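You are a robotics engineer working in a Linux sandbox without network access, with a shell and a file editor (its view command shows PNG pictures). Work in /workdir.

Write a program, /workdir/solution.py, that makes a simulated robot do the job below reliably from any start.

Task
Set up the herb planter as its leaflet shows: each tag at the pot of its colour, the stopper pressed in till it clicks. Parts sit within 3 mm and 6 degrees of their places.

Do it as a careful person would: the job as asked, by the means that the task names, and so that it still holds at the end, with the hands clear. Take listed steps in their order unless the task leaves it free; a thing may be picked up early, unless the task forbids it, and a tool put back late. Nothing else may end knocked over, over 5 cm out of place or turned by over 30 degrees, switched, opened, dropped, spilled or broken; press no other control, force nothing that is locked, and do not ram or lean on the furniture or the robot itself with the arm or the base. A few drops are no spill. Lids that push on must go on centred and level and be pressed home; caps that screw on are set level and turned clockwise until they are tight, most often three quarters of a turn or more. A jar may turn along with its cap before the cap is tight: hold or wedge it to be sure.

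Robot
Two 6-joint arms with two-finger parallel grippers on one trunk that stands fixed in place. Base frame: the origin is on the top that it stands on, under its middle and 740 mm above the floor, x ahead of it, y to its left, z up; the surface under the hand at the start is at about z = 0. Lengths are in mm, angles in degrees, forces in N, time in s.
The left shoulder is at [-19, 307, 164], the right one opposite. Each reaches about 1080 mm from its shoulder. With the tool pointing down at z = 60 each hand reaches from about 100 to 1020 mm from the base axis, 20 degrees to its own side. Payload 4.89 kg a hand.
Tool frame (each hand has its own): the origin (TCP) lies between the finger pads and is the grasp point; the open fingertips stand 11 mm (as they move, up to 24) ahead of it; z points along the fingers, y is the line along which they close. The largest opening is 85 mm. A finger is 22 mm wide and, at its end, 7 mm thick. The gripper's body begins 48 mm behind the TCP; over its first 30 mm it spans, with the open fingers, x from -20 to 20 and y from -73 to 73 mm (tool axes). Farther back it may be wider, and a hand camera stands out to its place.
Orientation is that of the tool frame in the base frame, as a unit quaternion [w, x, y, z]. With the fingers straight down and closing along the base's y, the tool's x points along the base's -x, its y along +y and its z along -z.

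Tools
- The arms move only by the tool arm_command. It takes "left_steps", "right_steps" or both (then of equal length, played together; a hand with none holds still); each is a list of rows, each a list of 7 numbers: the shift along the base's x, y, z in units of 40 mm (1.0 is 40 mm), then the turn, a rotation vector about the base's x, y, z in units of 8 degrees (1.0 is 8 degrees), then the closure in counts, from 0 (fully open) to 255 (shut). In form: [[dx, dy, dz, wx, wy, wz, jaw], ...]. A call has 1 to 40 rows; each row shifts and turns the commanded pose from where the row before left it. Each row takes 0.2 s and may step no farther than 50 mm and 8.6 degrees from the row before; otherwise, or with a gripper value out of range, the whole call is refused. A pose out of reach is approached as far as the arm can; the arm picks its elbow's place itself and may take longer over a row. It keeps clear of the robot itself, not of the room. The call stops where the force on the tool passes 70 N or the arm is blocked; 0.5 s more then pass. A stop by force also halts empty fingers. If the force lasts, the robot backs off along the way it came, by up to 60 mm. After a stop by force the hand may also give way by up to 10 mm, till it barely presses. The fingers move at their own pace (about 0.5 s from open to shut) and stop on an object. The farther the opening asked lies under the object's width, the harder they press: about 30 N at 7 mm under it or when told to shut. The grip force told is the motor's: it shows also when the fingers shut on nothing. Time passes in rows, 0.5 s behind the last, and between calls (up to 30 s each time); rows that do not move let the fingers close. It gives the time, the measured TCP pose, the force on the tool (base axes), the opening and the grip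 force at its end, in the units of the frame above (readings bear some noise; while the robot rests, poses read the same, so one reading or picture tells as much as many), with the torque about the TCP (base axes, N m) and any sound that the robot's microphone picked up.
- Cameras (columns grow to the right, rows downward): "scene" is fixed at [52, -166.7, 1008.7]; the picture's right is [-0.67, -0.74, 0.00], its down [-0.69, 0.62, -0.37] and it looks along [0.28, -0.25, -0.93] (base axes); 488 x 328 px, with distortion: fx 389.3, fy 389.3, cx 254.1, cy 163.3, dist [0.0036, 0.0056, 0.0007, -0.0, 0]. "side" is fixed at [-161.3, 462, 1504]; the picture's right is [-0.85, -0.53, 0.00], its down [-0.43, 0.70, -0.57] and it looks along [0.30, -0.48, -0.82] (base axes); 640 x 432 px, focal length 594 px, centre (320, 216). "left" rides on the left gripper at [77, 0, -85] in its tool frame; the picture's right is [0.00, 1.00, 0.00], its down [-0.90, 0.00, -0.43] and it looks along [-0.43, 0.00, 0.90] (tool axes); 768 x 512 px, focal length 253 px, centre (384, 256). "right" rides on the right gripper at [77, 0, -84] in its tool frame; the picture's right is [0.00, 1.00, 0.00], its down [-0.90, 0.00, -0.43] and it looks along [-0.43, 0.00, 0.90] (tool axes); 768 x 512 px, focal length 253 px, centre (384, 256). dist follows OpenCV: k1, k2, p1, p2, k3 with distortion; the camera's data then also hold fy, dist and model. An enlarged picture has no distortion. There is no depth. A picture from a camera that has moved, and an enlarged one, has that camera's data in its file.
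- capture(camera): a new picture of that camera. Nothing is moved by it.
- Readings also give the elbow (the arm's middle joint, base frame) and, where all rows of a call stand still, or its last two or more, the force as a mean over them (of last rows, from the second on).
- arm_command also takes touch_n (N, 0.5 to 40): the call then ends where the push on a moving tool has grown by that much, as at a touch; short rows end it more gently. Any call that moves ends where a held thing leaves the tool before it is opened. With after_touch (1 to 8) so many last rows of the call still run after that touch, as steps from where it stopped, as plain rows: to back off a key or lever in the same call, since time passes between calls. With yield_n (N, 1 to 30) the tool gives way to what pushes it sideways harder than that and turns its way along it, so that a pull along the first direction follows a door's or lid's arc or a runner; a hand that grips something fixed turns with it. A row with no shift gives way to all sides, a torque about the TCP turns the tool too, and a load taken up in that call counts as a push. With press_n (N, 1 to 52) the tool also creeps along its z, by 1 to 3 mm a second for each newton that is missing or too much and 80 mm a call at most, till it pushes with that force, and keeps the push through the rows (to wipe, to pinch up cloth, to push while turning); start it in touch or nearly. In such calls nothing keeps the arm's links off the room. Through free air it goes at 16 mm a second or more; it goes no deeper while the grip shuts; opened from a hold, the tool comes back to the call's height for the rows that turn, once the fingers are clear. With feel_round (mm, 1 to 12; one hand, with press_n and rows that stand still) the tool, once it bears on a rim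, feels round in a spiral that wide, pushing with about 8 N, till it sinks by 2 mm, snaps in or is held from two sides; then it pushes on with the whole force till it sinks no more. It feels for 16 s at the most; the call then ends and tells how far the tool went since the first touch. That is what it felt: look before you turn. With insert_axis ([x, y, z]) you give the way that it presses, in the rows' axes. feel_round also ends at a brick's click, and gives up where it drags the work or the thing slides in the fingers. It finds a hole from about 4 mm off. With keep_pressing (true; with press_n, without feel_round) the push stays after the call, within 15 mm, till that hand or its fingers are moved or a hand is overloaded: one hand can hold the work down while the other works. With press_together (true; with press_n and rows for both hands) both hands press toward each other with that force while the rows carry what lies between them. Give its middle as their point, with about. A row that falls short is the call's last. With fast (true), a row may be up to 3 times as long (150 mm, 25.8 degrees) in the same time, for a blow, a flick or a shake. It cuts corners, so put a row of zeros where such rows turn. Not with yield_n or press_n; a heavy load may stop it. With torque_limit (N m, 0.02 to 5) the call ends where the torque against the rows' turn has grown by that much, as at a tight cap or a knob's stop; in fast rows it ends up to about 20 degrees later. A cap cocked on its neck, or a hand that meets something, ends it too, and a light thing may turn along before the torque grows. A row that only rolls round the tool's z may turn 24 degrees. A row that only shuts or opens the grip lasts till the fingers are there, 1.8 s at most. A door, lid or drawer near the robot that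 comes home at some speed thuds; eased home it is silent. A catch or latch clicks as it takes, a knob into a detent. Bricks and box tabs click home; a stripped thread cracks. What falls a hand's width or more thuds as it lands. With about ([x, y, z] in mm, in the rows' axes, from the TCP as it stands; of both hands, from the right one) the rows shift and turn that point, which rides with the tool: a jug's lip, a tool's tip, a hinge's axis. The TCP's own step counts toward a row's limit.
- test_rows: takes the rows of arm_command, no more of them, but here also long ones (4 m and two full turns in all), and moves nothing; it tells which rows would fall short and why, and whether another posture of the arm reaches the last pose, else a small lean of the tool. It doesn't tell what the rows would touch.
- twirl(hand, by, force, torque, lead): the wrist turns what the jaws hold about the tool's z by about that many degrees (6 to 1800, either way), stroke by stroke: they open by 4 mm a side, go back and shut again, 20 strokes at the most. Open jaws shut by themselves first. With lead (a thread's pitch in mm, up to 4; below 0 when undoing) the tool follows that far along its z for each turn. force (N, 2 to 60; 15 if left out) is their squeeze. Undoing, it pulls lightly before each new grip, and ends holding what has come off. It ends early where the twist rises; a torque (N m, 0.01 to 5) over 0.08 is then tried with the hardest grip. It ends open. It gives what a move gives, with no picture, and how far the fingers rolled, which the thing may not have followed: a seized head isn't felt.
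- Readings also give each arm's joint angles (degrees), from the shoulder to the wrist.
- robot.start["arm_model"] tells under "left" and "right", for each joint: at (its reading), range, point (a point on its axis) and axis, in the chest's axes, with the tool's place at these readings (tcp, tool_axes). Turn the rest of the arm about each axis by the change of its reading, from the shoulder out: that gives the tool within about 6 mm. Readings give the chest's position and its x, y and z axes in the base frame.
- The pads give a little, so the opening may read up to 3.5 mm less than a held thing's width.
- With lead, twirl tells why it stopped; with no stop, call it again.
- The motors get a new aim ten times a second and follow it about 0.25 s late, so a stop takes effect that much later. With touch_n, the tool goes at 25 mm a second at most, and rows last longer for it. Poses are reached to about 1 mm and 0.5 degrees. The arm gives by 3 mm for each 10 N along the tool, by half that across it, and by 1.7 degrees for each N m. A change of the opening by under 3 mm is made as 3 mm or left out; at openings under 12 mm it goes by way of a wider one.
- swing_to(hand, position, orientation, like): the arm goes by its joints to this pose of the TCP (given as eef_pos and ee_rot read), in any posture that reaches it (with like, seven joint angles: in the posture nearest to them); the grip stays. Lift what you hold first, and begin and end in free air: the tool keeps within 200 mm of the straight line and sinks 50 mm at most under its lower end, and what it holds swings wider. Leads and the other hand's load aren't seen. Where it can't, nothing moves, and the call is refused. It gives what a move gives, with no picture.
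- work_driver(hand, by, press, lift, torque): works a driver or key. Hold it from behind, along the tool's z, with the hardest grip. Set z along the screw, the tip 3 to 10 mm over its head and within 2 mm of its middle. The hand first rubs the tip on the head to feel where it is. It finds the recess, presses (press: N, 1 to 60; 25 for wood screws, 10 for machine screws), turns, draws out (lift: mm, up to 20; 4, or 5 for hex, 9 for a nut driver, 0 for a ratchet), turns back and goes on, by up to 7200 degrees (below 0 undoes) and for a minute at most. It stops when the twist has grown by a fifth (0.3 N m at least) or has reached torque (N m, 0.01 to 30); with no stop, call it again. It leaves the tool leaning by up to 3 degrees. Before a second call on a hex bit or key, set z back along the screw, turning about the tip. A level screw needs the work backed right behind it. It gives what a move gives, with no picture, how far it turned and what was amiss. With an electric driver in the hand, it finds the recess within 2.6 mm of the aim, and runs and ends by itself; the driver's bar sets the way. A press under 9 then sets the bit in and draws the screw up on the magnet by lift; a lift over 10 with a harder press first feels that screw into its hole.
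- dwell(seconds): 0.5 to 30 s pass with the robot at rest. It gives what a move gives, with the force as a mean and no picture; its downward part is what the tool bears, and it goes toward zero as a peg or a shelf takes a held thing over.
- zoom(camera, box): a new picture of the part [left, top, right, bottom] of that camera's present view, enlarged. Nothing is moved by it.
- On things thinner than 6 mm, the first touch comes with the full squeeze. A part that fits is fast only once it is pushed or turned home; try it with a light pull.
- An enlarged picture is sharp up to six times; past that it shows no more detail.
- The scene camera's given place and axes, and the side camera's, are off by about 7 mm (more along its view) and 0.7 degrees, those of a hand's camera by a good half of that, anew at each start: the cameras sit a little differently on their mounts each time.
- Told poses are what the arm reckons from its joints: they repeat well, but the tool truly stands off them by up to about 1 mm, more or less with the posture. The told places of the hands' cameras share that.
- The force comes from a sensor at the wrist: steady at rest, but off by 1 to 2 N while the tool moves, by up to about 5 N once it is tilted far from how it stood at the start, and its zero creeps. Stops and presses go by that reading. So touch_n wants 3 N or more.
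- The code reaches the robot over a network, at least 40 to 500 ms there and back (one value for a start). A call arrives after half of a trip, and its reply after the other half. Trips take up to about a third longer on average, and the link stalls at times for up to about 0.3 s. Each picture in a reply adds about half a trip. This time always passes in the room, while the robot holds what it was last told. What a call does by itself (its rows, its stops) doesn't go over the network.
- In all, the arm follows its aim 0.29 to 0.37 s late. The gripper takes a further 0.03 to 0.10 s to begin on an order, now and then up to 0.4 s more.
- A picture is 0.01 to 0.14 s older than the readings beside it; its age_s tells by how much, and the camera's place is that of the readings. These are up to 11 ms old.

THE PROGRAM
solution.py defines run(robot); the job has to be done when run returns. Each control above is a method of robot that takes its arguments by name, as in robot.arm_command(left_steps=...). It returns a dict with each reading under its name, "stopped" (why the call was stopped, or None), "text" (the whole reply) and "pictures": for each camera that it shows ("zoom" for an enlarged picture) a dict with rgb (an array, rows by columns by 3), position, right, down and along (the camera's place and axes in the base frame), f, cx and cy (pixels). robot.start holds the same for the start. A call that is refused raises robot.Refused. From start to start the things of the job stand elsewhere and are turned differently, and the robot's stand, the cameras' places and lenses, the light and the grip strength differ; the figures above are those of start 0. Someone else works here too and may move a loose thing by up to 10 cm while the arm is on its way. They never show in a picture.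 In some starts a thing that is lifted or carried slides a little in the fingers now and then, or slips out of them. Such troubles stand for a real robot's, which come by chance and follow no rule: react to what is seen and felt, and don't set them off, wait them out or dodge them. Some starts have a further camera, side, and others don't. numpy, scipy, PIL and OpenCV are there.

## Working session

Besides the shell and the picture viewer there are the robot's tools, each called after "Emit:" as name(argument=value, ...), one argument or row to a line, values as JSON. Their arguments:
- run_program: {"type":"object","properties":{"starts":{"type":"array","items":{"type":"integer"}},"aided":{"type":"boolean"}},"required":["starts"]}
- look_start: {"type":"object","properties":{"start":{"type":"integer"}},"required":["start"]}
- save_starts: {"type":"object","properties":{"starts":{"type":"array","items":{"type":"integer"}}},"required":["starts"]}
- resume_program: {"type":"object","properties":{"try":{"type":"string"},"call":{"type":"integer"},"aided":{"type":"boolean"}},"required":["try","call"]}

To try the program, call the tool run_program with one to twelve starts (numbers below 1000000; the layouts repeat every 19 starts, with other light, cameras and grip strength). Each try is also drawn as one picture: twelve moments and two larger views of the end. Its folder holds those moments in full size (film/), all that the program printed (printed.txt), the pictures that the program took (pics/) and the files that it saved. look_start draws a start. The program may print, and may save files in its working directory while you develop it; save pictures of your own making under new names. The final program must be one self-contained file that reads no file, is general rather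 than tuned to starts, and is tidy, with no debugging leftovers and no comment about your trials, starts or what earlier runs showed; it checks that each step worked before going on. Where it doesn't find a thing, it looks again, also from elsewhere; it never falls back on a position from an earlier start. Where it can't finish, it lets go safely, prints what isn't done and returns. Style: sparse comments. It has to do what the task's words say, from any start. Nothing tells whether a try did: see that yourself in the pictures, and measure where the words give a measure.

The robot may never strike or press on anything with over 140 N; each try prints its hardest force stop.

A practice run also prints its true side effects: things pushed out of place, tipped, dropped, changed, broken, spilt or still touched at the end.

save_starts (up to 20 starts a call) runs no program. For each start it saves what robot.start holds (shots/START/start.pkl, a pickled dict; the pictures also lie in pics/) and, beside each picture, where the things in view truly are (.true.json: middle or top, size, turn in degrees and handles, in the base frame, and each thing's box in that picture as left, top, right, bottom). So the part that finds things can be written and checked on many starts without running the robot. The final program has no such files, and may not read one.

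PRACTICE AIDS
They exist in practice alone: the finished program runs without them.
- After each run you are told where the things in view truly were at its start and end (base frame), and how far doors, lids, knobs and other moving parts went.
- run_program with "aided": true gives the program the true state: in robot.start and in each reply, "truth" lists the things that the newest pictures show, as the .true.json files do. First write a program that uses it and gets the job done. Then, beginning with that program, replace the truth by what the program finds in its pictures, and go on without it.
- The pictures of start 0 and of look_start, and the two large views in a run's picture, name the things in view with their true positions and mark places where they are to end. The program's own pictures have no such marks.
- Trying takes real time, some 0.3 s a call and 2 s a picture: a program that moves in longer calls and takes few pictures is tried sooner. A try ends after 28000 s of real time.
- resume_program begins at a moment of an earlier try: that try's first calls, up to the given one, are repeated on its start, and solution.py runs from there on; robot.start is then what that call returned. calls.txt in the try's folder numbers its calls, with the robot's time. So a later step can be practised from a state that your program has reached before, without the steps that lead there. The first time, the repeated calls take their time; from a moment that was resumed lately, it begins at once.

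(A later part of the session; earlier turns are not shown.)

```bash
cd /workdir && cat dev/build.py && cat dev/ok.py && cat dev/lean.py && cat dev/odd.sh dev/v.sh
```

```text
import sys,glob,re
src=''.join(open(f).read() for f in sorted(glob.glob('/workdir/dev/src/*.py')))
if 'final' in sys.argv:
    src=re.sub(r'\n    def note\(self, \*args\):\n        pass\n','',src)
    src=re.sub(r'^ *self\.note\(.*\)\n','',src,flags=re.M)
    assert 'note(' not in src
else: src+=open('/workdir/dev/debug.py').read().replace('DROPS = 0.0','DROPS = '+(sys.argv[2] if 'drop' in sys.argv else '0.0'))
compile(src,'s','exec');open('/workdir/solution.py','w').write(src);print(len(src.splitlines()),'lines')
"""ok.py RUN: judge aided dev runs from the last truth in rec.pkl"""
import sys,glob,pickle,numpy as np
W={'planter deck':(0,0,70),'filler stopper':(-20,-106,81),'gauge tube':(21,-106,69),'gauge float':(21,-106,80),'orange basil pot':(9,100,80),'blue chive pot':(9,30,91),'yellow thyme pot':(9,-40,78),'orange basil tag':(-33,100,82),'blue chive tag':(-33,30,82),'yellow thyme tag':(-33,-40,82)}
for f in sorted(glob.glob(f'/workdir/runs/{int(sys.argv[1]):03d}_start*/rec.pkl')):
    R=pickle.load(open(f,'rb'));T={}
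    for r in [R['start']]+[r for _,_,r in R['rec'] if isinstance(r,dict)]:
        t=r.get('truth') or []
        for x in (t['things'] if isinstance(t,dict) else t): T[x['name']]=x
    c=np.array(T['planter tank']['centre'])*(1,1,0)
    E={k:(np.linalg.norm(T[k]['centre']-c-w),T[k]['tilt']) for k,w in W.items()}
    print(f.split('/')[3],'tank',T['planter tank']['centre'],T['planter tank']['yaw'],'max err %.1f tilt %d'%tuple(np.max(list(E.values()),0)),{k:np.round(v,1).tolist() for k,v in E.items() if v[0]>2.5 or v[1]>3})
import sys,glob,pickle,re
for f in sorted(glob.glob(f'/workdir/runs/{int(sys.argv[1]):03d}_start*/rec.pkl')):
    R=pickle.load(open(f,'rb'))['rec'];out=[]
    for i,(n,k,r) in enumerate(R,1):
        t=r if isinstance(r,str) else r.get('text','')
        if isinstance(r,str): out.append((i,'REFUSED',t[:80]));continue
        for w in ('leant','hardest','blocked','thud','left the tool','fell short','overload','crack'):
            m=re.search('.{0,60}'+w+'.{0,60}',t)
            if m: out.append((i,m[0]));break
    print(f.split('/')[3],len(R),*out,sep='\n   ' if out else ' ')
#!/bin/bash
# only the unusual lines
/workdir/dev/v.sh $1 $2 ${3:-18} ${4:-9999} | awk '
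/ refresh /{ if ($0 !~ /refresh [a-z ]* 0\.[5-9]/ && $0 !~ /refresh [a-z ]* 1\.0/) print; next}
/ held /{ if ($0 !~ /\[0\.[5-9][0-9]*\] \[-?[01]\.[0-9]* -?[01]\.[0-9]* -?[01]\./) print; next}
/ check /{ if ($0 !~ /\[0\.[6-9][0-9]*\] \[-?[01]\.[0-9]* -?[01]\.[0-9]* -?[01]\./) print; next}
/ closed /{next}
/ lowered /{ if ($0 !~ /[a-z] -?[012]\.[0-9] \[/) print; next}
/it sank and bears/{next}
/ PLAN /{ if ($0 ~ /cost [3-9]|cost [0-9][0-9]|to None|to holder/) print; next}
{print}' | cut -c1-165
#!/bin/bash
# v.sh run start from to
f=$(ls /workdir/runs/$(printf %03d $1)_start$2/log.txt)
awk -v a=${3:-0} -v b=${4:-99999} '{n=$1; sub(/\[/,"",n); if ($1 ~ /^\[[0-9]+$/) c=n+0; if (c>=a && c<=b) print}' $f | sed -e 's/ [0-9]*s\]/]/' -e 's/  */ /g' -e 's/ yaw - / /g' -e 's/ tilt 0\/0//g' -e 's/stopped in row [0-9]* ([a-z]* hand): //' -e 's/; the commanded pose.*\(got\|one\)//' -e 's/\[ /[/g' | cut -c1-200
```

```bash
cd /workdir && cat dev/src/a_shapes.py dev/src/b_kit.py dev/src/c_arm.py
```

```text
"""Sets up the herb planter in the leaflet's order: deck, stopper, gauge tube, float, pots, tags.

Lengths are in mm, angles in degrees, poses are 4 x 4 matrices in the robot's base frame.
"""
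from collections import namedtuple
from contextlib import suppress
from functools import partial
from itertools import islice, product
from operator import itemgetter

import cv2
import numpy as np
from scipy.sparse.csgraph import dijkstra
from scipy.spatial import ConvexHull
from scipy.spatial.transform import Rotation

X, Y, Z = np.eye(3)
FIRST = itemgetter(0)
inv = np.linalg.inv


class Trouble(Exception):
    """A step did not go as planned."""


def norm(v):
    return np.sqrt(np.einsum("...i,...i", v, v))


def unit(v):
    return v / np.maximum(norm(v), 1e-9)[..., None]


def frame(rotation=np.eye(3), position=(0, 0, 0)):
    pose = np.eye(4)
    pose[:3, :3], pose[:3, 3] = rotation, position
    return pose


def shift(x=0.0, y=0.0, z=0.0):
    return frame(position=(x, y, z))


def turn(axis, degrees=1.0):
    return frame(Rotation.from_rotvec(np.multiply(axis, degrees), degrees=True).as_matrix())


def carry(pose, points):
    return np.asarray(points, float) @ pose[:3, :3].T + pose[:3, 3]


def twist(start, end):
    """Rotation vector, in base axes, from one pose to another."""
    return Rotation.from_matrix(end[:3, :3] @ start[:3, :3].T).as_rotvec(degrees=True)


def tilt(pose):
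    return np.degrees(np.arccos(np.clip(pose[..., 2, 2], -1, 1)))


# ---------------------------------------------------------------- shapes

class Solid:
    """A convex piece of a thing."""

    def __init__(self, points, colour=None, is_round=False):
        self.points, self.colour, self.is_round = np.array(points, float), colour, is_round
        self.low, self.high = self.points.min(0), self.points.max(0)
        hull = ConvexHull(self.points)
        self.planes = np.unique(hull.equations.round(6), axis=0)
        edges = []
        for i, j in product(range(len(hull.simplices)), range(3)):
            k = hull.neighbors[i, j]
            a, b = hull.equations[i, :3], hull.equations[k, :3]
            if k > i and a @ b < 0.99999:
                edges += segments(self.points[np.delete(hull.simplices[i], j)], a, b, max(self.high - self.low) / 30 + 1.5)
        self.edges = np.array(edges)

    def distance(self, points):
        if self.is_round:
            gaps = np.stack([norm(points[:, :2]) - self.high[0], points[:, 2] - self.high[2],
                             self.low[2] - points[:, 2]], 1)
        elif len(self.planes) > 6:
            gaps = np.maximum(points - self.high, self.low - points)
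        else:
            gaps = points @ self.planes[:, :3].T + self.planes[:, 3]
        return norm(np.maximum(gaps, 0)) + np.minimum(gaps.max(1), 0)

    def entry(self, eye, points):
        """Where the rays from eye enter, 1 being at the points; inf for those that miss."""
        gap = self.planes[:, :3] @ eye + self.planes[:, 3]
        slope = (points - eye) @ self.planes[:, :3].T
        at = -gap / np.where(np.abs(slope) < 1e-9, 1e-9, slope)
        first = np.where(slope < 0, at, 0).max(1)
        return np.where(first < np.where(slope >= 0, at, np.inf).min(1), first, np.inf)


def segments(line, face, other_face, length):
    """A polyline cut into short edges, each with the normals of the two faces that meet in it."""
    edges = []
    for a, b in zip(line[:-1], line[1:]):
        cuts = np.linspace(a, b, int(norm(b - a) // length) + 2)
        edges += [(p, q, face, other_face) for p, q in zip(cuts[:-1], cuts[1:])]
    return edges


def circle(x, y, z, radius, sides=40):
    a = np.linspace(0, 2 * np.pi, sides + 1)
    return np.stack([x + radius * np.cos(a), y + radius * np.sin(a), np.full(sides + 1, z)], 1)


def oblong(x, y, z, length, width, radius=0.0):
    corners = [(1, 1), (-1, 1), (-1, -1), (1, -1)]
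    arcs = [circle(x + i * (length / 2 - radius), y + j * (width / 2 - radius), z, radius, 12)[3 * k:3 * k + (4 if radius else 1)]
            for k, (i, j) in enumerate(corners)]
    return np.vstack(arcs + [arcs[0][:1]])


def lathe(profile, colour=None):
    return Solid(np.vstack([circle(0, 0, z, radius)[:-1] for radius, z in profile]), colour, True)


def block(length, width, bottom, top, colour=None, bevel=0.0):
    half = np.array([length, width, top - bottom]) / 2
    corners = [sign * (half - bevel * (1 - axis)) for sign in product((-1, 1), repeat=3) for axis in (X, Y, Z)]
    return Solid(np.unique(corners, axis=0) + (bottom + top) / 2 * Z, colour)


class Thing:
    """Convex pieces, with the outlines of holes in their top, at a pose (None while not found)."""

    def __init__(self, name, solids, holes=(), pose=None, berth=0):
        self.name, self.solids, self.holes, self.pose, self.berth = name, solids, holes, pose, berth
        self.colour, self.fitted = solids[0].colour, False
        edges = [(edge, s.colour, edge[2] @ edge[3] < 0.3) for s in solids if s.colour for edge in s.edges]
        edges += [(edge, self.colour, True) for hole in holes for edge in segments(hole, Z, Z, np.ptp(hole, axis=0).max() / 60 + 3)]
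        if edges:
            self.edges, self.edge_colours, self.sharp = map(np.array, zip(*edges))
        points = np.vstack([s.points for s in solids])
        self.low, self.high = points.min(0), points.max(0)
        self.middle, self.radius = (self.low + self.high) / 2, norm(self.high - self.low) / 2

    @property
    def centre(self):
        return carry(self.pose, self.middle)

    def distance(self, points, within=np.inf):
        local = carry(inv(self.pose), points)
        gaps = norm(np.maximum(np.maximum(local - self.high, self.low - local), 0))
        near = gaps < within
        if near.any():
            gaps[near] = np.min([s.distance(local[near]) for s in self.solids], 0)
        return gaps

    def entry(self, eye, points):
        back = inv(self.pose)
        eye, points = carry(back, eye), carry(back, points)
        rays, result = unit(points - eye), np.full(len(points), np.inf)
        near = norm(np.cross(rays, self.middle - eye)) < self.radius
        if near.any():
            result[near] = np.min([s.entry(eye, points[near]) for s in self.solids], 0)
        return result

    def balls(self):
        """Balls (x, y, z, radius) that fill the thing, in its own frame."""
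        balls = []
        for s in self.solids:
            size = s.high - s.low
            radius = size[0] / 2 if s.is_round else max(size.min() / 2, size.max() / 28)
            spans = [np.linspace(a + radius, b - radius, int((b - a) / (1.7 * radius)) + 1)
                     if b - a > 2.01 * radius else [(a + b) / 2] for a, b in zip(s.low, s.high)]
            balls += [(*p, radius) for p in product(*spans)]
        return np.array(balls)


# ---------------------------------------------------------------- the kit

TANK_TOP, DECK_TOP, HOLDER_TOP = 68.0, 17.0, 23.0
DECK_ON_TANK = shift(z=61)
HERBS = (("orange", "basil", -100, 92, 27), ("blue", "chive", -30, 114, 21), ("yellow", "thyme", 40, 88, 24))
SLOTS = [shift(x, -32, 5) for x in (-55, 0, 55)]
ROUND = [turn(Z, a) for a in range(0, 360, 10)]

# width between the pads, play beside each when open, turn of their line from the part's x,
# points that they may pinch, and points of a thicker piece that they must miss
Grip = namedtuple("Grip", "width play spin patch bulge", defaults=[np.zeros((0, 3))])


def spine(low, high, x=0, y=0):
    return np.array([(x, y, z + 0.5) for z in range(low, high)])


class Part(Thing):
    """A thing to be fitted.

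    seat is its place on the deck (the deck's on the tank), sink how far it goes in, leans how else it can rest,
    and a stem grip one that serves only to lay it on the table.
    """

    def __init__(self, name, solids, grips, seat, sink, symmetry, holes=(), leans=(), stem_grips=()):
        super().__init__(name, solids, holes)
        self.grips, self.stem_grips = grips, list(stem_grips)
        self.seat, self.sink, self.symmetry, self.leans = seat, sink, symmetry, leans


def make_tank():
    rings = [oblong(0, 0, z, 290 - 2 * inset, 102 - 2 * inset, 6 - inset)[:-1] for inset, z in ((4.5, 1), (0.5, 6), (0.4, 66.5), (1.5, TANK_TOP))]
    return Thing("tank", [Solid(np.vstack(rings), "green")])


def make_holder():
    holes = [circle(x, 30, HOLDER_TOP, radius) for x, radius in ((-55, 9), (0, 5), (55, 10))]
    return Thing("holder", [block(170, 120, 0, HOLDER_TOP, "wood")], holes)


def make_leaflet():
    section = ((-96.5, 0), (96.5, 265), (96.5, 0))
    return Thing("leaflet", [Solid([(x, y, z) for x in (-210, 210) for y, z in section], "paper")], berth=8)


def make_parts():
    """The loose parts, in the order of the leaflet's steps."""
    holes = [circle(106, -20, DECK_TOP, 9.3), circle(106, 21, DECK_TOP, 8.3)]
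    for _, _, x, _, _ in HERBS:
        holes += [circle(x, 9, DECK_TOP, 24.3), oblong(x, -33, DECK_TOP, 12.6, 5.6)]
    parts = [
        Part("deck", [block(290, 102, 7, DECK_TOP, "white"), block(279, 91, 0, 7)],
             [Grip(21, 14, spin, spine(7, 17, 5, 9)) for spin in (0, 180)], DECK_ON_TANK, 7, [np.eye(4)], holes),
        Part("stopper", [lathe([(12.2, 9.3), (12.2, 22.3), (10.7, 24)], "black"),
                         lathe([(7.5, 0), (9.3, 3), (9.3, 9.3)], "black")],
             [Grip(24, 6, 0, spine(10, 23))], shift(106, -20, 8), 9, ROUND, leans=(90, 180)),
        Part("gauge tube", [lathe([(10.9, 39.7), (10.9, 62)], "grey"), lathe([(6.8, 0), (7.7, 1.2), (7.7, 39.7)], "grey")],
             [Grip(22, 6, 0, spine(40, 62))], shift(106, 21, -23), 40, ROUND,
             leans=(86, 180), stem_grips=[Grip(15, 6, 0, spine(2, 38), spine(37, 62))]),
        Part("float", [lathe([(6.9, 56.2), (6.9, 70), (5, 72)], "red"), lathe([(3, 0), (3.9, 1), (3.9, 56.2)], "grey")],
             [Grip(14, 6, 0, spine(57, 71))], shift(106, 21, -17), 56, ROUND,
             leans=(87, 180), stem_grips=[Grip(8, 6, 0, spine(2, 54), spine(54, 72))])]
    for colour, herb, x, height, spread in HERBS:
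        solids = [lathe([(28, 43.6), (28, 55.7)], colour), lathe([(18.8, 0.3), (24.1, 43.6)], colour),
                  lathe([(12, 55.7), (spread, 70), (spread, height)])]
        parts.append(Part(f"{herb} pot", solids, [Grip(56, 7, 0, spine(44, 56))], shift(x, 9, -27), 44, ROUND,
                          [circle(0, 0, 55.7, 24.6)], leans=(78, 90, 180)))
    for colour, herb, x, _, _ in (HERBS[2], HERBS[0], HERBS[1]):
        solids = [block(39.8, 4.7, 18, 44, colour, 0.6), block(12, 4.7, 0, 18, colour, 0.4)]
        grips = [Grip(40, 2.4, 0, np.vstack([spine(19, 44, 0, y) for y in (-2, 2)])), Grip(5, 3.6, 90, np.vstack([spine(19, 44, x) for x in range(-18, 19, 4)]))]
        parts.append(Part(f"{herb} tag", solids, grips, shift(x, -33, -1), 18,
                          [np.eye(4), turn(Z, 180)], leans=(90, 180)))
    return parts


# ---------------------------------------------------------------- arms

DOWN = frame(np.diag([-1.0, 1.0, -1.0]))
CAMERA = shift(77, 0, -83.5) @ turn(Y, -25.5) @ turn(Z, 90)
JOINT_PACE = np.array([1.0, 1.0, 0.8, 0.4, 0.4, 0.3])
MAST = np.array([(0, 0, 10, 55), (0, 0, 55, 45), (55, 0, 110, 32), (10, 0, 110, 36), (-40, 0, 110, 36),
                 (-85, 0, 110, 36), (-114, -46, 850, 110), (0, -130, 960, 110)]
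                + [(-160 * t, 6, 110 + 654 * t, 36) for t in np.linspace(0, 1, 18)])


def fingertip(opening):
    """How far the fingertips stand ahead of the TCP."""
    return np.sqrt(57.5 ** 2 - (opening / 2 - 5.5) ** 2) - 33


def hand_balls(opening):
    """Balls (x, y, z, radius, room wanted around it) that cover the hand, in the tool frame."""
    y, z = opening / 2, fingertip(opening)
    balls = [(x, y + 3.5, z - back, 3.7, 3) for x in (-7.4, 0, 7.4) for back in (3.7, 10, 18, 26, 34)]
    balls += [(x, y + 7, z - back, 5.5, 4) for x in (-2.5, 2.5) for back in (11.5, 20, 29)]
    balls += [(0, y + 10, z - 43, 11, 8), (0, y + 22, z - 50, 11, 8), (0, 46, -78, 14, 8)]
    knuckle, elbow = np.array([y + 23, z - 52]), np.array([55 + opening / 9, -64 - opening / 4])
    balls += [(x, *(knuckle + t * (elbow - knuckle)), 9, 8) for x in (-6, 6) for t in (0.15, 0.55, 1)]
    inner, pivot = np.array([y + 7.7, z - 45]), np.array([13, -77])
    balls += [(x, *(inner + t * (pivot - inner)), 7, 5) for x in (-13, 13) for t in (0, 0.25, 0.5, 0.75)]
    balls += [(x, 8, -57, 9.5, 5) for x in (-13, 13)]
    balls += [(x, -v, *rest) for x, v, *rest in balls]
    balls += [(0, v, -66, 19, 5) for v in (-14, 14)] + [(0, 0, -92, 38, 10), (-37, 0, -102, 24, 10)]
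    balls += [(0, 0, back, 43, 14) for back in (-125, -165, -212)] + [(0, 0, -265, 54, 14)]
    return np.array(balls + [(85, 0, -97, 26, 10), (55, 0, -112, 12, 10)])


class Mount:
    """How a hand's camera truly sits, relative to its told place."""

    def __init__(self):
        self.pose = np.eye(4)


class Arm:
    """One arm: its readings and its kinematics."""

    def __init__(self, name, start):
        self.name, self.side = name, -1 if name == "left" else 1
        model = start["arm_model"][name]
        self.base = np.add(model["point"][0], start["chest position"])
        self.limits = np.delete(model["range"], 2, 0).T + [[4.0], [-4.0]]
        self.limits[:, 2], self.limits[:, 4] = (20, 157), (20, 160)
        self.mount, self.gain, self.calibrated = Mount(), None, False
        self.held, self.hold, self.grip = None, None, None
        self.read(start)
        self.opening = min(self.width, 85.0)

    def read(self, reply):
        w, x, y, z = reply[self.name + "_ee_rot"]
        self.tool = frame(Rotation.from_quat([x, y, z, w]).as_matrix(), reply[self.name + "_eef_pos"])
        self.joints = np.delete(reply[self.name + "_joint angles"], 2)
        self.width = reply[self.name + "_grip_width"]
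        self.force = np.array(reply[self.name + "_contact_force"])

    def has_hold(self):
        return self.held is not None and self.grip.width - 3.8 < self.width < self.grip.width + 3

    def forward(self, joints):
        """Tool poses, and balls (x, y, z, radius) along the links, for rows of joint angles."""
        pan, lift, bend, pitch, yaw, roll = np.radians(np.atleast_2d(joints)).T[..., None]
        out = np.cos(pan) * X + self.side * np.sin(pan) * Y
        across = self.side * np.cross(Z, out)
        upper, fore, riser = (np.sin(a) * out + np.cos(a) * Z for a in (lift, lift + bend, lift + bend - pitch))
        neck = self.side * np.cross(across, riser)
        shoulder = self.base + 138 * across
        elbow = shoulder + 425 * upper
        wrist = elbow - 131 * across + 392 * fore
        along = np.cos(yaw) * across - np.sin(yaw) * riser
        thumb = -np.cos(roll) * neck - self.side * np.sin(roll) * np.cross(along, neck)
        tools = np.tile(np.eye(4), (len(out), 1, 1))
        tools[:, :3] = np.stack([thumb, np.cross(along, thumb), along,
                                 wrist + 127 * across + 100 * neck + 242 * along], 2)
        links = [(self.base + 0 * out, Z, (-150, -100), 73), (self.base + 0 * out, Z, (-40, 15), 62),
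                 (self.base, across, (60, 110, 155), 61), (shoulder, upper, (70, 140, 210, 280, 350), 52),
                 (elbow, across, (10, -50, -110), 57), (wrist, -fore, range(330, 0, -55), 46), (wrist, fore, (0,), 68),
                 (wrist, across, (40, 85), 42), (wrist + 127 * across, neck, (-22,), 54), (wrist + 127 * across, neck, (20, 60, 105), 42)]
        balls = [np.hstack([start + step * way, np.full((len(out), 1), radius)])
                 for start, way, steps, radius in links for step in steps]
        return tools, np.stack(balls, 1)

    def inverse(self, tools):
        """Joint angles for tool poses, with elbow and wrist as at the start; nan where out of reach."""
        tools = np.reshape(tools, (-1, 4, 4))
        thumb, along = tools[:, :3, 0], tools[:, :3, 2]
        wrist = tools[:, :3, 3] - 242 * along - self.base
        with np.errstate(invalid="ignore", divide="ignore"):
            pan = self.side * np.arctan2(wrist[:, 1], wrist[:, 0]) - np.arcsin(134 / norm(wrist[:, :2]))
            out = np.cos(pan)[:, None] * X + self.side * np.sin(pan)[:, None] * Y
            across = self.side * np.cross(Z, out)
            yaw = np.arccos((across * along).sum(1))
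            riser = (np.cos(yaw)[:, None] * across - along) / np.sin(yaw)[:, None]
            neck = self.side * np.cross(across, riser)
            far, high = ((wrist - 100 * neck) * out).sum(1), (wrist - 100 * neck)[:, 2]
            bend = np.arccos((far ** 2 + high ** 2 - 425 ** 2 - 392 ** 2) / (2 * 425 * 392))
            lift = np.arctan2(far, high) - np.arctan2(392 * np.sin(bend), 425 + 392 * np.cos(bend))
            pitch = lift + bend - np.arctan2((riser * out).sum(1), riser[:, 2])
            roll = np.arctan2(-self.side * (thumb * np.cross(along, neck)).sum(1), -(thumb * neck).sum(1))
            joints = np.degrees(np.stack([pan, lift, bend, pitch, yaw, roll], 1))
            return np.where(self.slack(joints)[:, None] > 0, joints, np.nan)

    def slack(self, joints):
        """How far rows of joint angles stay from their limits."""
        return np.minimum(joints - self.limits[0], self.limits[1] - joints).min(1)

    def balls(self, joints=None, opening=None):
        """All of the arm as balls (x, y, z, radius)."""
        tools, links = self.forward(self.joints if joints is None else joints)
        hand = hand_balls(min(self.width, 85) if opening is None else opening)
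        return np.vstack([links[0], np.c_[carry(self.tool if joints is None else tools[0], hand[:, :3]), hand[:, 3]]])
```

```bash
cd /workdir && cat dev/src/d_view.py dev/src/d_z_find.py
```

```text
# ---------------------------------------------------------------- seeing

# ranges of red over green, blue over green (both as logarithms) and brightness, once the table has its usual tint
COLOURS = {
    "wood": ((0.09, 0.21), (-0.5, -0.17), (20, 999)),
    "white": ((-0.06, 0.07), (-0.15, 0.1), (85, 999)),
    "grey": ((-0.06, 0.09), (-0.23, 0.1), (18, 175)),
    "black": ((-0.08, 0.11), (-0.2, 0.1), (-99, 24)),
    "green": ((-9, -0.045), (-0.42, -0.02), (10, 999)),
    "blue": ((-9, -0.04), (0.0, 9), (0, 999)),
    "yellow": ((0.07, 0.25), (-9, -0.5), (0, 999)),
    "orange": ((0.23, 0.48), (-0.7, -0.22), (0, 999)),
    "red": ((0.38, 9), (-0.4, 0.1), (-99, 999)),
}


def likeness(pixels, colour):
    """How well pixels fit a named colour, from 0 to 1."""
    if colour == "paper":
        return 1 - likeness(pixels, "wood")
    logs = np.log(np.maximum(pixels, 0) + 80)
    measures = logs[..., 0] - logs[..., 1], logs[..., 2] - logs[..., 1], pixels[..., 1]
    result = 1
    for value, (low, high), blur in zip(measures, COLOURS[colour], (0.04, 0.07, 12)):
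        result = result * np.clip(np.minimum(value - low, high - value) / blur + 0.5, 0, 1)
    return result


def behind_balls(eye, points, balls):
    """Which points are hidden from the eye by balls (x, y, z, radius)."""
    offsets, rays = balls[:, :3] - eye, unit(points - eye)
    outside = (offsets ** 2).sum(1) - balls[:, 3] ** 2
    along = rays @ offsets.T
    inside = along ** 2 - outside
    depth = along - np.sqrt(np.maximum(inside, 0))
    return ((inside > 0) & (outside > 0) & (along > 0) & (depth < norm(points - eye)[:, None])).any(1)


def told_pose(picture):
    axes = np.array([picture[key] for key in ("right", "down", "along")]).T
    return frame(Rotation.from_matrix(axes).as_matrix(), picture["position"])


class View:
    """A picture from a hand's camera, with the robot's own bulk (balls) as it stood."""

    def __init__(self, picture, arm, balls):
        self.arm, self.balls, self.told = arm, balls, told_pose(picture)
        self.focal, self.centre = picture["f"], np.array([picture["cx"], picture["cy"]]) - 0.5
        self.image = np.asarray(picture["rgb"], np.float32)
        self.size = np.array(self.image.shape[1::-1])
        if arm.gain is None:
            arm.gain = self.balance()
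        self.image = self.image * arm.gain
        self.masks = {}
        self.grid = np.stack(np.meshgrid(*(np.arange(1.5, n, 4) for n in self.size)), -1)
        self.table = self.on_level(self.grid.reshape(-1, 2), 0)
        self.robot = np.concatenate([behind_balls(self.eye, p, balls) for p in np.array_split(self.table, 12)])

    @property
    def camera(self):
        return self.told @ self.arm.mount.pose

    @property
    def eye(self):
        return self.camera[:3, 3]

    def balance(self):
        """Gains that give the table its usual tint and brightness."""
        pixels = self.project(np.array(list(product(range(100, 500, 8), range(-500, 400, 8), [0]))))
        seen = self.sample(self.image, pixels[self.within(pixels)][None])[0]
        seen = seen[(seen[:, 1] > 50) & (seen.max(1) < 250) & (seen[:, 2] < 0.8 * seen[:, :2].mean(1))]
        seen = seen[seen[:, 1] >= np.median(seen[:, 1])]
        return np.float32([1.24, 1, 0.6] / np.median(seen / seen[:, 1:2], 0) * 145 / np.median(seen[:, 1]))

    def mask(self, colour):
        if colour not in self.masks:
            self.masks[colour] = likeness(cv2.GaussianBlur(self.image, (0, 0), 0.6), colour)
        return self.masks[colour]

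    def project(self, points):
        local = carry(inv(self.camera), points)
        return self.centre + self.focal * local[..., :2] / np.maximum(local[..., 2:], 1)

    def within(self, pixels, margin=2):
        return ((pixels > margin) & (pixels < self.size - 1 - margin)).all(-1)

    def on_level(self, pixels, height):
        """Where the rays through pixels come down to a height."""
        rays = np.c_[(pixels - self.centre) / self.focal, np.ones(len(pixels))] @ self.camera[:3, :3].T
        return self.eye + unit(rays) * ((self.eye[2] - height) / np.maximum(-unit(rays)[:, 2:], 0.05))

    @staticmethod
    def sample(image, pixels):
        return cv2.remap(image, np.float32(pixels), None, cv2.INTER_CUBIC, borderMode=cv2.BORDER_REPLICATE)

    def hidden(self, points, things):
        hidden = ~self.within(self.project(points)) | behind_balls(self.eye, points, self.balls)
        for thing in things:
            hidden |= thing.entry(self.eye, points) < 1 - 1.0 / norm(points - self.eye)
        return hidden

    def depths(self, things, colour):
        """For each pixel the distance to the nearest of things; 0 where the robot or a thing of like colour shows."""
        shares = [np.where(self.robot, 0, np.inf)]
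        for thing in things:
            share = thing.entry(self.eye, self.table)
            alike = thing.colour in (colour, None, "paper") or {thing.colour, colour} == {"white", "grey"}
            shares.append(np.where(share > 1, np.inf, 0 if alike else share))
        depths = np.minimum(np.min(shares, 0) * norm(self.table - self.eye), 9999).reshape(self.grid.shape[:2])
        depths[cv2.dilate(np.uint8(depths == 0), np.ones((3, 3), np.uint8)) > 0] = 0
        return cv2.resize(np.float32(depths), tuple(self.size.tolist()), interpolation=cv2.INTER_NEAREST)

    def overlap(self, thing, pose, depths):
        """How well a thing at a pose covers the patch of its colour, and how much of it is in sight."""
        solids = [(carry(inv(self.camera) @ pose, s.points), s.colour) for s in thing.solids]
        if min(points[:, 2].min() for points, _ in solids) < 10:
            return 0.0, 0.0
        solids.sort(key=lambda solid: -norm(solid[0].mean(0)))
        outlines = [cv2.convexHull(np.float32(self.centre + self.focal * p[:, :2] / p[:, 2:]))[:, 0] for p, _ in solids]
        corners = np.vstack(outlines)
        area = max(cv2.contourArea(cv2.convexHull(corners)), 1)
        rim, step = int(min(4 + 0.3 * area ** 0.5, 30)), 1 + int(area ** 0.5 / 60)
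        low, high = np.clip([corners.min(0) - rim, corners.max(0) + rim + 1], 0, self.size).astype(int)
        if (high - low).min() < 2:
            return 0.0, 0.0
        box = np.s_[low[1]:high[1]:step, low[0]:high[0]:step]
        labels = np.zeros(depths[box].shape, np.uint8)
        for i, outline in enumerate(outlines):
            cv2.fillConvexPoly(labels, np.int32((outline - low) * 16 / step), i + 1, shift=4)
        around = cv2.dilate(labels, np.ones((2 * rim // step + 1,) * 2, np.uint8)) > 0
        for hole in thing.holes if thing.name == "deck" else ():
            cv2.fillConvexPoly(labels, np.int32((self.project(carry(pose, hole)) - low) * 16 / step), 0, shift=4)
        shared = seen = 0
        for i, (points, colour) in enumerate(solids):
            clear = depths[box] > norm(points.mean(0))
            if colour:
                shown = clear & (labels == i + 1)
                shared, seen = shared + self.mask(colour)[box][shown].sum(), seen + shown.sum()
        stray = self.mask(thing.colour)[box][around & clear & (labels == 0)].sum()
        whole = max(cv2.contourArea(outline) for outline, (_, colour) in zip(outlines, solids) if colour) / step ** 2
        return shared / (seen + stray + 1), min(2 * seen / (whole + 1), 1) * seen / (seen + 60)

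    def edges(self, thing, others, reach):
        """The thing's edges that are in sight: points, normals in the picture, and offsets and weights as found."""
        eye = carry(inv(thing.pose), self.eye)
        p, q, one, two = np.moveaxis(thing.edges, 1, 0)
        front, back = ((eye - p) * one).sum(1) > 0, ((eye - p) * two).sum(1) > 0
        outline = front != back
        keep = outline | (front & back & thing.sharp)
        outward = unit(np.cross(q - p, p - eye))
        outward *= np.where((outward * (one + two)).sum(1, keepdims=True) < 0, -1, 1)
        points, outward, outline, colours = carry(thing.pose, (p + q)[keep] / 2), outward[keep] @ thing.pose[:3, :3].T, outline[keep], thing.edge_colours[keep]
        lengths = norm(self.project(carry(thing.pose, q[keep])) - self.project(carry(thing.pose, p[keep])))
        if not len(points):
            return np.zeros((0, 3)), np.zeros((0, 2)), np.zeros(0), np.zeros(0)
        spread = outward * norm(points - self.eye)[:, None] / self.focal
        keep = ~self.hidden(points + 2.5 * spread, others) & ~self.hidden(points - 2.5 * spread, others)
        keep &= ~behind_balls(self.eye, self.eye + 1.3 * (points + 1.5 * spread - self.eye), self.balls)
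        keep &= thing.entry(self.eye, points + 1.5 * spread * outline[:, None]) > np.where(outline, 9, 0.995)
        points, outward, outline, colours, lengths = (a[keep] for a in (points, outward, outline, colours, lengths))
        if not len(points):
            return np.zeros((0, 3)), np.zeros((0, 2)), np.zeros(0), np.zeros(0)
        normals = unit((outward @ self.camera[:3, :3])[:, :2])
        steps = np.arange(-reach - 2.5, reach + 2.6, 0.5)
        pixels = self.project(points)[:, None] + steps[:, None] * normals[:, None]
        sideways = (normals[:, ::-1] * (1, -1) * np.clip(lengths / 3, 0.5, 2)[:, None])[:, None]
        profile = np.mean([self.sample(self.image, pixels + k * sideways) for k in (-1, 0, 1)], 0)
        change = norm(profile[:, 6:-4] - profile[:, 4:-6])
        strength = change / (change + 6 + 0.05 * profile[:, 5:-5].mean(2))
        for colour in set(colours[outline]):
            rows = outline & (colours == colour)
            fit = likeness(profile[rows], colour)
            strength[rows] *= np.clip(0.45 + 0.55 * (fit[:, 1:-9] - fit[:, 9:-1]), 0.1, 1)
        peaks = (change[:, 1:-1] >= change[:, :-2]) & (change[:, 1:-1] > change[:, 2:])
        merit = peaks * strength[:, 1:-1] * np.exp(-0.7 * (steps[6:-6] / reach) ** 2)
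        rows, best = np.arange(len(points)), merit.argmax(1) + 1
        a, b, c = (change[rows, best + k] for k in (-1, 0, 1))
        offsets = steps[best + 5] + 0.25 * np.clip((c - a) / np.maximum(2 * b - a - c, 1e-3), -1, 1)
        weights = strength[rows, best] * (merit.max(1) > 0) * np.clip(lengths / 4, 0.1, 1)
        return points, normals, offsets, np.stack([weights, np.clip(lengths / 4, 0.1, 1)], 1)


def fit(views, free, things, reaches=(8, 5, 3, 2, 2)):
    """Shifts and turns things and camera mounts till edges meet the pictures'; gives each thing's share that does.

    free holds, for each of them, how far it may be off along and about three axes, and those axes.
    """
    bodies = list(free)
    moved = np.zeros(6 * len(bodies))
    stiffness = np.concatenate([1 / np.square(free[body][0]) for body in bodies])
    for reach in reaches:
        slopes, misses, weights, owners = [np.zeros((0, len(moved)))], [[]], [np.zeros((0, 2))], [[]]
        for view, thing in product(views, [body for body in bodies if isinstance(body, Thing)]):
            points, normals, offsets, weight = view.edges(thing, [t for t in things if t is not thing], reach)
            if not len(points):
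                continue
            local = carry(inv(view.camera), points)
            pull = np.c_[normals, -(normals * local[:, :2]).sum(1) / local[:, 2]] * view.focal / local[:, 2:]
            slope = np.zeros((len(points), len(bodies), 6))
            axes, world = free[thing][1], pull @ view.camera[:3, :3].T
            slope[:, bodies.index(thing)] = np.c_[world @ axes, np.radians(np.cross(points - thing.centre, world)) @ axes]
            if view.arm.mount in free:
                slope[:, bodies.index(view.arm.mount)] = -np.c_[pull, np.radians(np.cross(local, pull))]
            slopes.append(slope.reshape(len(points), -1))
            misses.append(offsets)
            weights.append(weight)
            owners.append([bodies.index(thing)] * len(points))
        slopes, misses, weights, owners = (np.concatenate(a) for a in (slopes, misses, weights, owners))
        step = np.zeros(len(moved))
        for scale in np.geomspace(reach / 2, reach / 6, 5):
            trust = weights[:, 0] / (1 + ((misses - slopes @ step) / scale) ** 2) / (0.3 + reach / 5) ** 2
            step = np.linalg.solve(slopes.T * trust @ slopes + np.diag(stiffness),
                                   slopes.T @ (trust * misses) - stiffness * moved)
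        moved += step
        for body, (move, spin) in zip(bodies, step.reshape(-1, 2, 3)):
            if isinstance(body, Thing):
                axes, centre = free[body][1], body.centre
                body.pose = shift(*centre + axes @ move) @ turn(axes @ spin) @ shift(*-centre) @ body.pose
            else:
                body.pose = body.pose @ shift(*move) @ turn(spin)
    met = (np.abs(misses - slopes @ step) < 0.8) * np.minimum(weights[:, 0] / 0.3, weights[:, 1])
    return {body: met[owners == i].sum() / (weights[owners == i, 1].sum() + 3) for i, body in enumerate(bodies)}


def best_fit(views, thing, others, trials):
    """The best share and pose out of trials: each a doubt, a pose to begin at, a freedom and reaches."""
    before, results = thing.pose, []
    for doubt, pose, freedom, reaches in trials:
        thing.pose = pose
        results.append((fit(views, {thing: freedom}, others, reaches)[thing] - doubt, thing.pose))
        if results[0][0] > 0.75:
            break
    thing.pose = before
    return max(results, key=FIRST)


# ---------------------------------------------------------------- finding

MOUNT_PLAY = ((3, 3, 5, 0.3, 0.3, 0.3), None)
REACHES = (8, 5, 3, 2)


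def is_upright_round(thing, pose):
    return thing.solids[0].is_round and abs(pose[2, 2]) > 0.9


def resting(thing, pose=None):
    """The freedom, for fit, of a thing that rests on something level."""
    return (20, 20, 0.1, 0.05, 0.05, 0.01 if is_upright_round(thing, thing.pose if pose is None else pose) else 20), np.eye(3)


def staying(thing):
    """The freedom, for fit, of a resting thing that has been measured before."""
    return (0.25, 0.25, 0.2, 0.05, 0.05, 0.01 if is_upright_round(thing, thing.pose) else 0.4), np.eye(3)


def over(thing, point, margin=0.0):
    return all(np.abs(carry(inv(thing.pose), point)[:2]) < thing.high[:2] + margin)


def rests(thing, supports):
    """The ways in which a thing may stand or lie: a pose over the origin, and what bears it (None for the table)."""
    holder, tank, deck = supports
    if thing is deck:
        return [(DECK_ON_TANK, deck)] if deck.fitted else [(np.eye(4), None), (shift(z=TANK_TOP - 4), tank)]
    if not isinstance(thing, Part):
        return [(np.eye(4), None)]
    points = np.vstack([s.points for s in thing.solids])
    leans = [turn(X, lean) for lean in (0, *thing.leans)]
    ways = [shift(z=-carry(lean, points)[:, 2].min()) @ lean for lean in leans]
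    levels = [(0, None)] + [(t.pose[2, 3] + t.high[2], t) for t in (holder, deck) if t.pose is not None]
    found = [(shift(z=level) @ way, support) for way in ways for level, support in levels]
    found += [(shift(z=max(HOLDER_TOP - thing.sink, 5)), holder)] * bool(thing.high[0] < 25)
    return found + [(shift(z=DECK_ON_TANK[2, 3] + thing.seat[2, 3]), deck)] * deck.fitted


def is_borne(thing, pose, support, supports):
    """Whether a pose lies over what is to bear it."""
    spot = carry(pose, thing.middle)
    if support is None:
        return not any(t.pose is not None and t is not thing and over(t, spot, -8) for t in supports)
    return support.pose is None or support is thing or over(support, spot, 5)


def poses_at(thing, spot, supports):
    """All the poses in which a thing may rest with its middle over a spot."""
    for (rest, support), spin in product(rests(thing, supports), range(0, 360, 20)):
        pose = shift(*spot[:2]) @ turn(Z, spin) @ shift(*-carry(rest, thing.middle)[:2]) @ rest
        if is_borne(thing, pose, support, supports) and not (spin and is_upright_round(thing, rest)):
            yield pose


def guesses(thing, view, depths, supports):
    """For each patch of the thing's colour and each way to rest, poses that put the thing behind the patch."""
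    marked = np.uint8((view.mask(thing.colour) > 0.5) & (depths > 0))
    marked = cv2.morphologyEx(marked, cv2.MORPH_CLOSE, np.ones((3, 3), np.uint8))
    _, _, stats, middles = cv2.connectedComponentsWithStats(marked)
    anchors = [s.points.mean(0) for s in thing.solids if s.colour == thing.colour]
    face = np.prod(np.sort(thing.solids[0].high - thing.solids[0].low)[1:])
    for (area, pixel), (rest, support) in product(zip(stats[1:, 4], middles[1:]), rests(thing, supports)):
        poses = []
        for anchor in carry(rest, anchors):
            spot = view.on_level(pixel[None], anchor[2])[0]
            distance = norm(spot - view.eye)
            if distance < 900 and 0.05 < area * (distance / view.focal) ** 2 / face < 5:
                spins = ROUND[:1] if is_upright_round(thing, rest) else ROUND[::1 if thing.radius > 4 * thing.high[0] else 2]
                poses += [shift(*spot) @ spin @ shift(*-anchor) @ rest for spin in spins]
        yield [pose for pose in poses if is_borne(thing, pose, support, supports)]


def agreement(thing, pose, sights):
    """How well a pose agrees with the colours in views, given with their depths."""
    shares = np.array([view.overlap(thing, pose, depths) for view, depths in sights])
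    return shares[:, 0] @ shares[:, 1] / (shares[:, 1].sum() + 0.25) * (1 if pose[2, 2] > 0.9 else 0.8)


def settle(thing, pose, sights):
    """Slides and turns a pose while that makes it agree better."""
    best, stride = agreement(thing, pose, sights), thing.radius / 6
    while stride > thing.radius / 50 + 0.5:
        centre, angle = carry(pose, thing.middle), np.degrees(stride / thing.radius) * 1.5
        moves = [shift(*stride * way) for way in (X, -X, Y, -Y)]
        if not is_upright_round(thing, pose):
            moves += [shift(*centre) @ turn(Z, a) @ shift(*-centre) for a in (angle, -angle)]
        scores = [agreement(thing, move @ pose, sights) for move in moves]
        if max(scores) > best + 1e-3:
            best, pose = max(scores), moves[np.argmax(scores)] @ pose
        else:
            stride /= 2
    return pose


def polish(thing, pose, sights, others):
    """Fits a pose to the edges; gives how well colours and edges then agree, and the pose."""
    before, thing.pose = thing.pose, pose
    reaches = (10, 6, 3, 2) if thing.radius > 100 else (5, 3, 2)
    edges = fit([view for view, _ in sights], {thing: resting(thing)}, others, reaches)[thing]
    pose, thing.pose = thing.pose, before
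    if thing.colour == "wood":
        return edges, pose
    colours = agreement(thing, pose, sights)
    # in shadow the colours fade, and clear edges make up for them
    return max(colours * (0.2 + 0.8 * edges), min(2.5 * colours, 0.4) * min(4 * (edges - 0.52), 1)), pose


def is_near(spot, centre, radius):
    return spot[0] > 20 and norm((spot - centre)[:2]) < radius


def is_buried(thing, pose, others):
    """Whether a lying thing would reach into one of the large things."""
    if abs(pose[2, 2]) > 0.7:
        return False
    ends = carry(pose, [(0, 0, thing.low[2]), (0, 0, thing.high[2])])
    ends[:, 2] = np.maximum(ends[:, 2], 12)
    return any(t.distance(ends, 1).min() < -5 for t in others if t.radius > 100)


def locate(thing, sights, others, supports, centre, radius):
    """Searches for a thing within a radius; gives how well the best pose agrees, and that pose."""
    seeds = []
    for sight in sights:
        for poses in guesses(thing, *sight, supports):
            rated = [(agreement(thing, pose, [sight]), pose) for pose in poses if is_near(carry(pose, thing.middle), centre, radius)]
            best = [pose for score, pose in sorted(rated, key=FIRST, reverse=True) if score > 0.08]
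            seeds += [(agreement(thing, pose, sights), pose)
                      for pose in islice((pose for pose in best if not is_buried(thing, pose, others)), 2)]
    tried = []
    for _, pose in sorted(seeds, key=FIRST, reverse=True):
        if all(norm(carry(pose - p, thing.middle)) > thing.radius / 2 or np.abs(pose - p)[2, 2:].max() > 0.5 for p in tried):
            tried.append(pose)
    flips = [np.eye(4), turn(Z, 180)] if thing is supports[2] else [np.eye(4)]
    poses = [settle(thing, pose, sights) for pose in tried[:8]]
    poses = [pose for pose in poses if is_near(carry(pose, thing.middle), centre, radius)]
    return max([(0.0, None)] + [polish(thing, pose @ flip, sights, others) for pose in poses for flip in flips], key=FIRST)


def surroundings(back, side):
    """The walls behind and to the right, a window sill, and the far end of the bench, which holds other work."""
    stand = Solid([(x, y, z) for y in (965, 2000) for x, z in ((-200, 0), (0, 275), (0, 0))], "mixed")
    benches = [Solid(list(product((x, 0), (y, 2000), (0, z))), "mixed") for x, y, z in ((-510, 930, 70), (-400, 1035, 160))]
    return [Thing("side wall", [block(3000, 400, 0, 2000)], pose=shift(0, side - 200)),
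            Thing("back wall", [block(400, 3000, 0, 2000)], pose=shift(back + 200)),
            Thing("sill", [block(2000, 134, 245, 287)], pose=shift(back - 1433, side)),
            Thing("other work", benches + [stand], pose=shift(back, side))]


def table_ends(views):
    """Where the table's wood ends, behind and to the right."""
    spots = []
    for view in views:
        wood = view.sample(view.mask("wood"), view.grid) > 0.8
        wood = cv2.erode(np.uint8(wood & ~view.robot.reshape(wood.shape)), np.ones((2, 2), np.uint8))
        _, labels, stats, _ = cv2.connectedComponentsWithStats(wood, connectivity=4)
        spots.append(view.table[((labels > 0) & (stats[labels, 4] > 150)).ravel()])
    spots = np.vstack(spots)
    spots = spots[(spots[:, 0] > 100) & (spots[:, 1] < 400)]
    return np.sort(spots[:, 0])[-8], np.sort(spots[:, 1])[8] - 4
```

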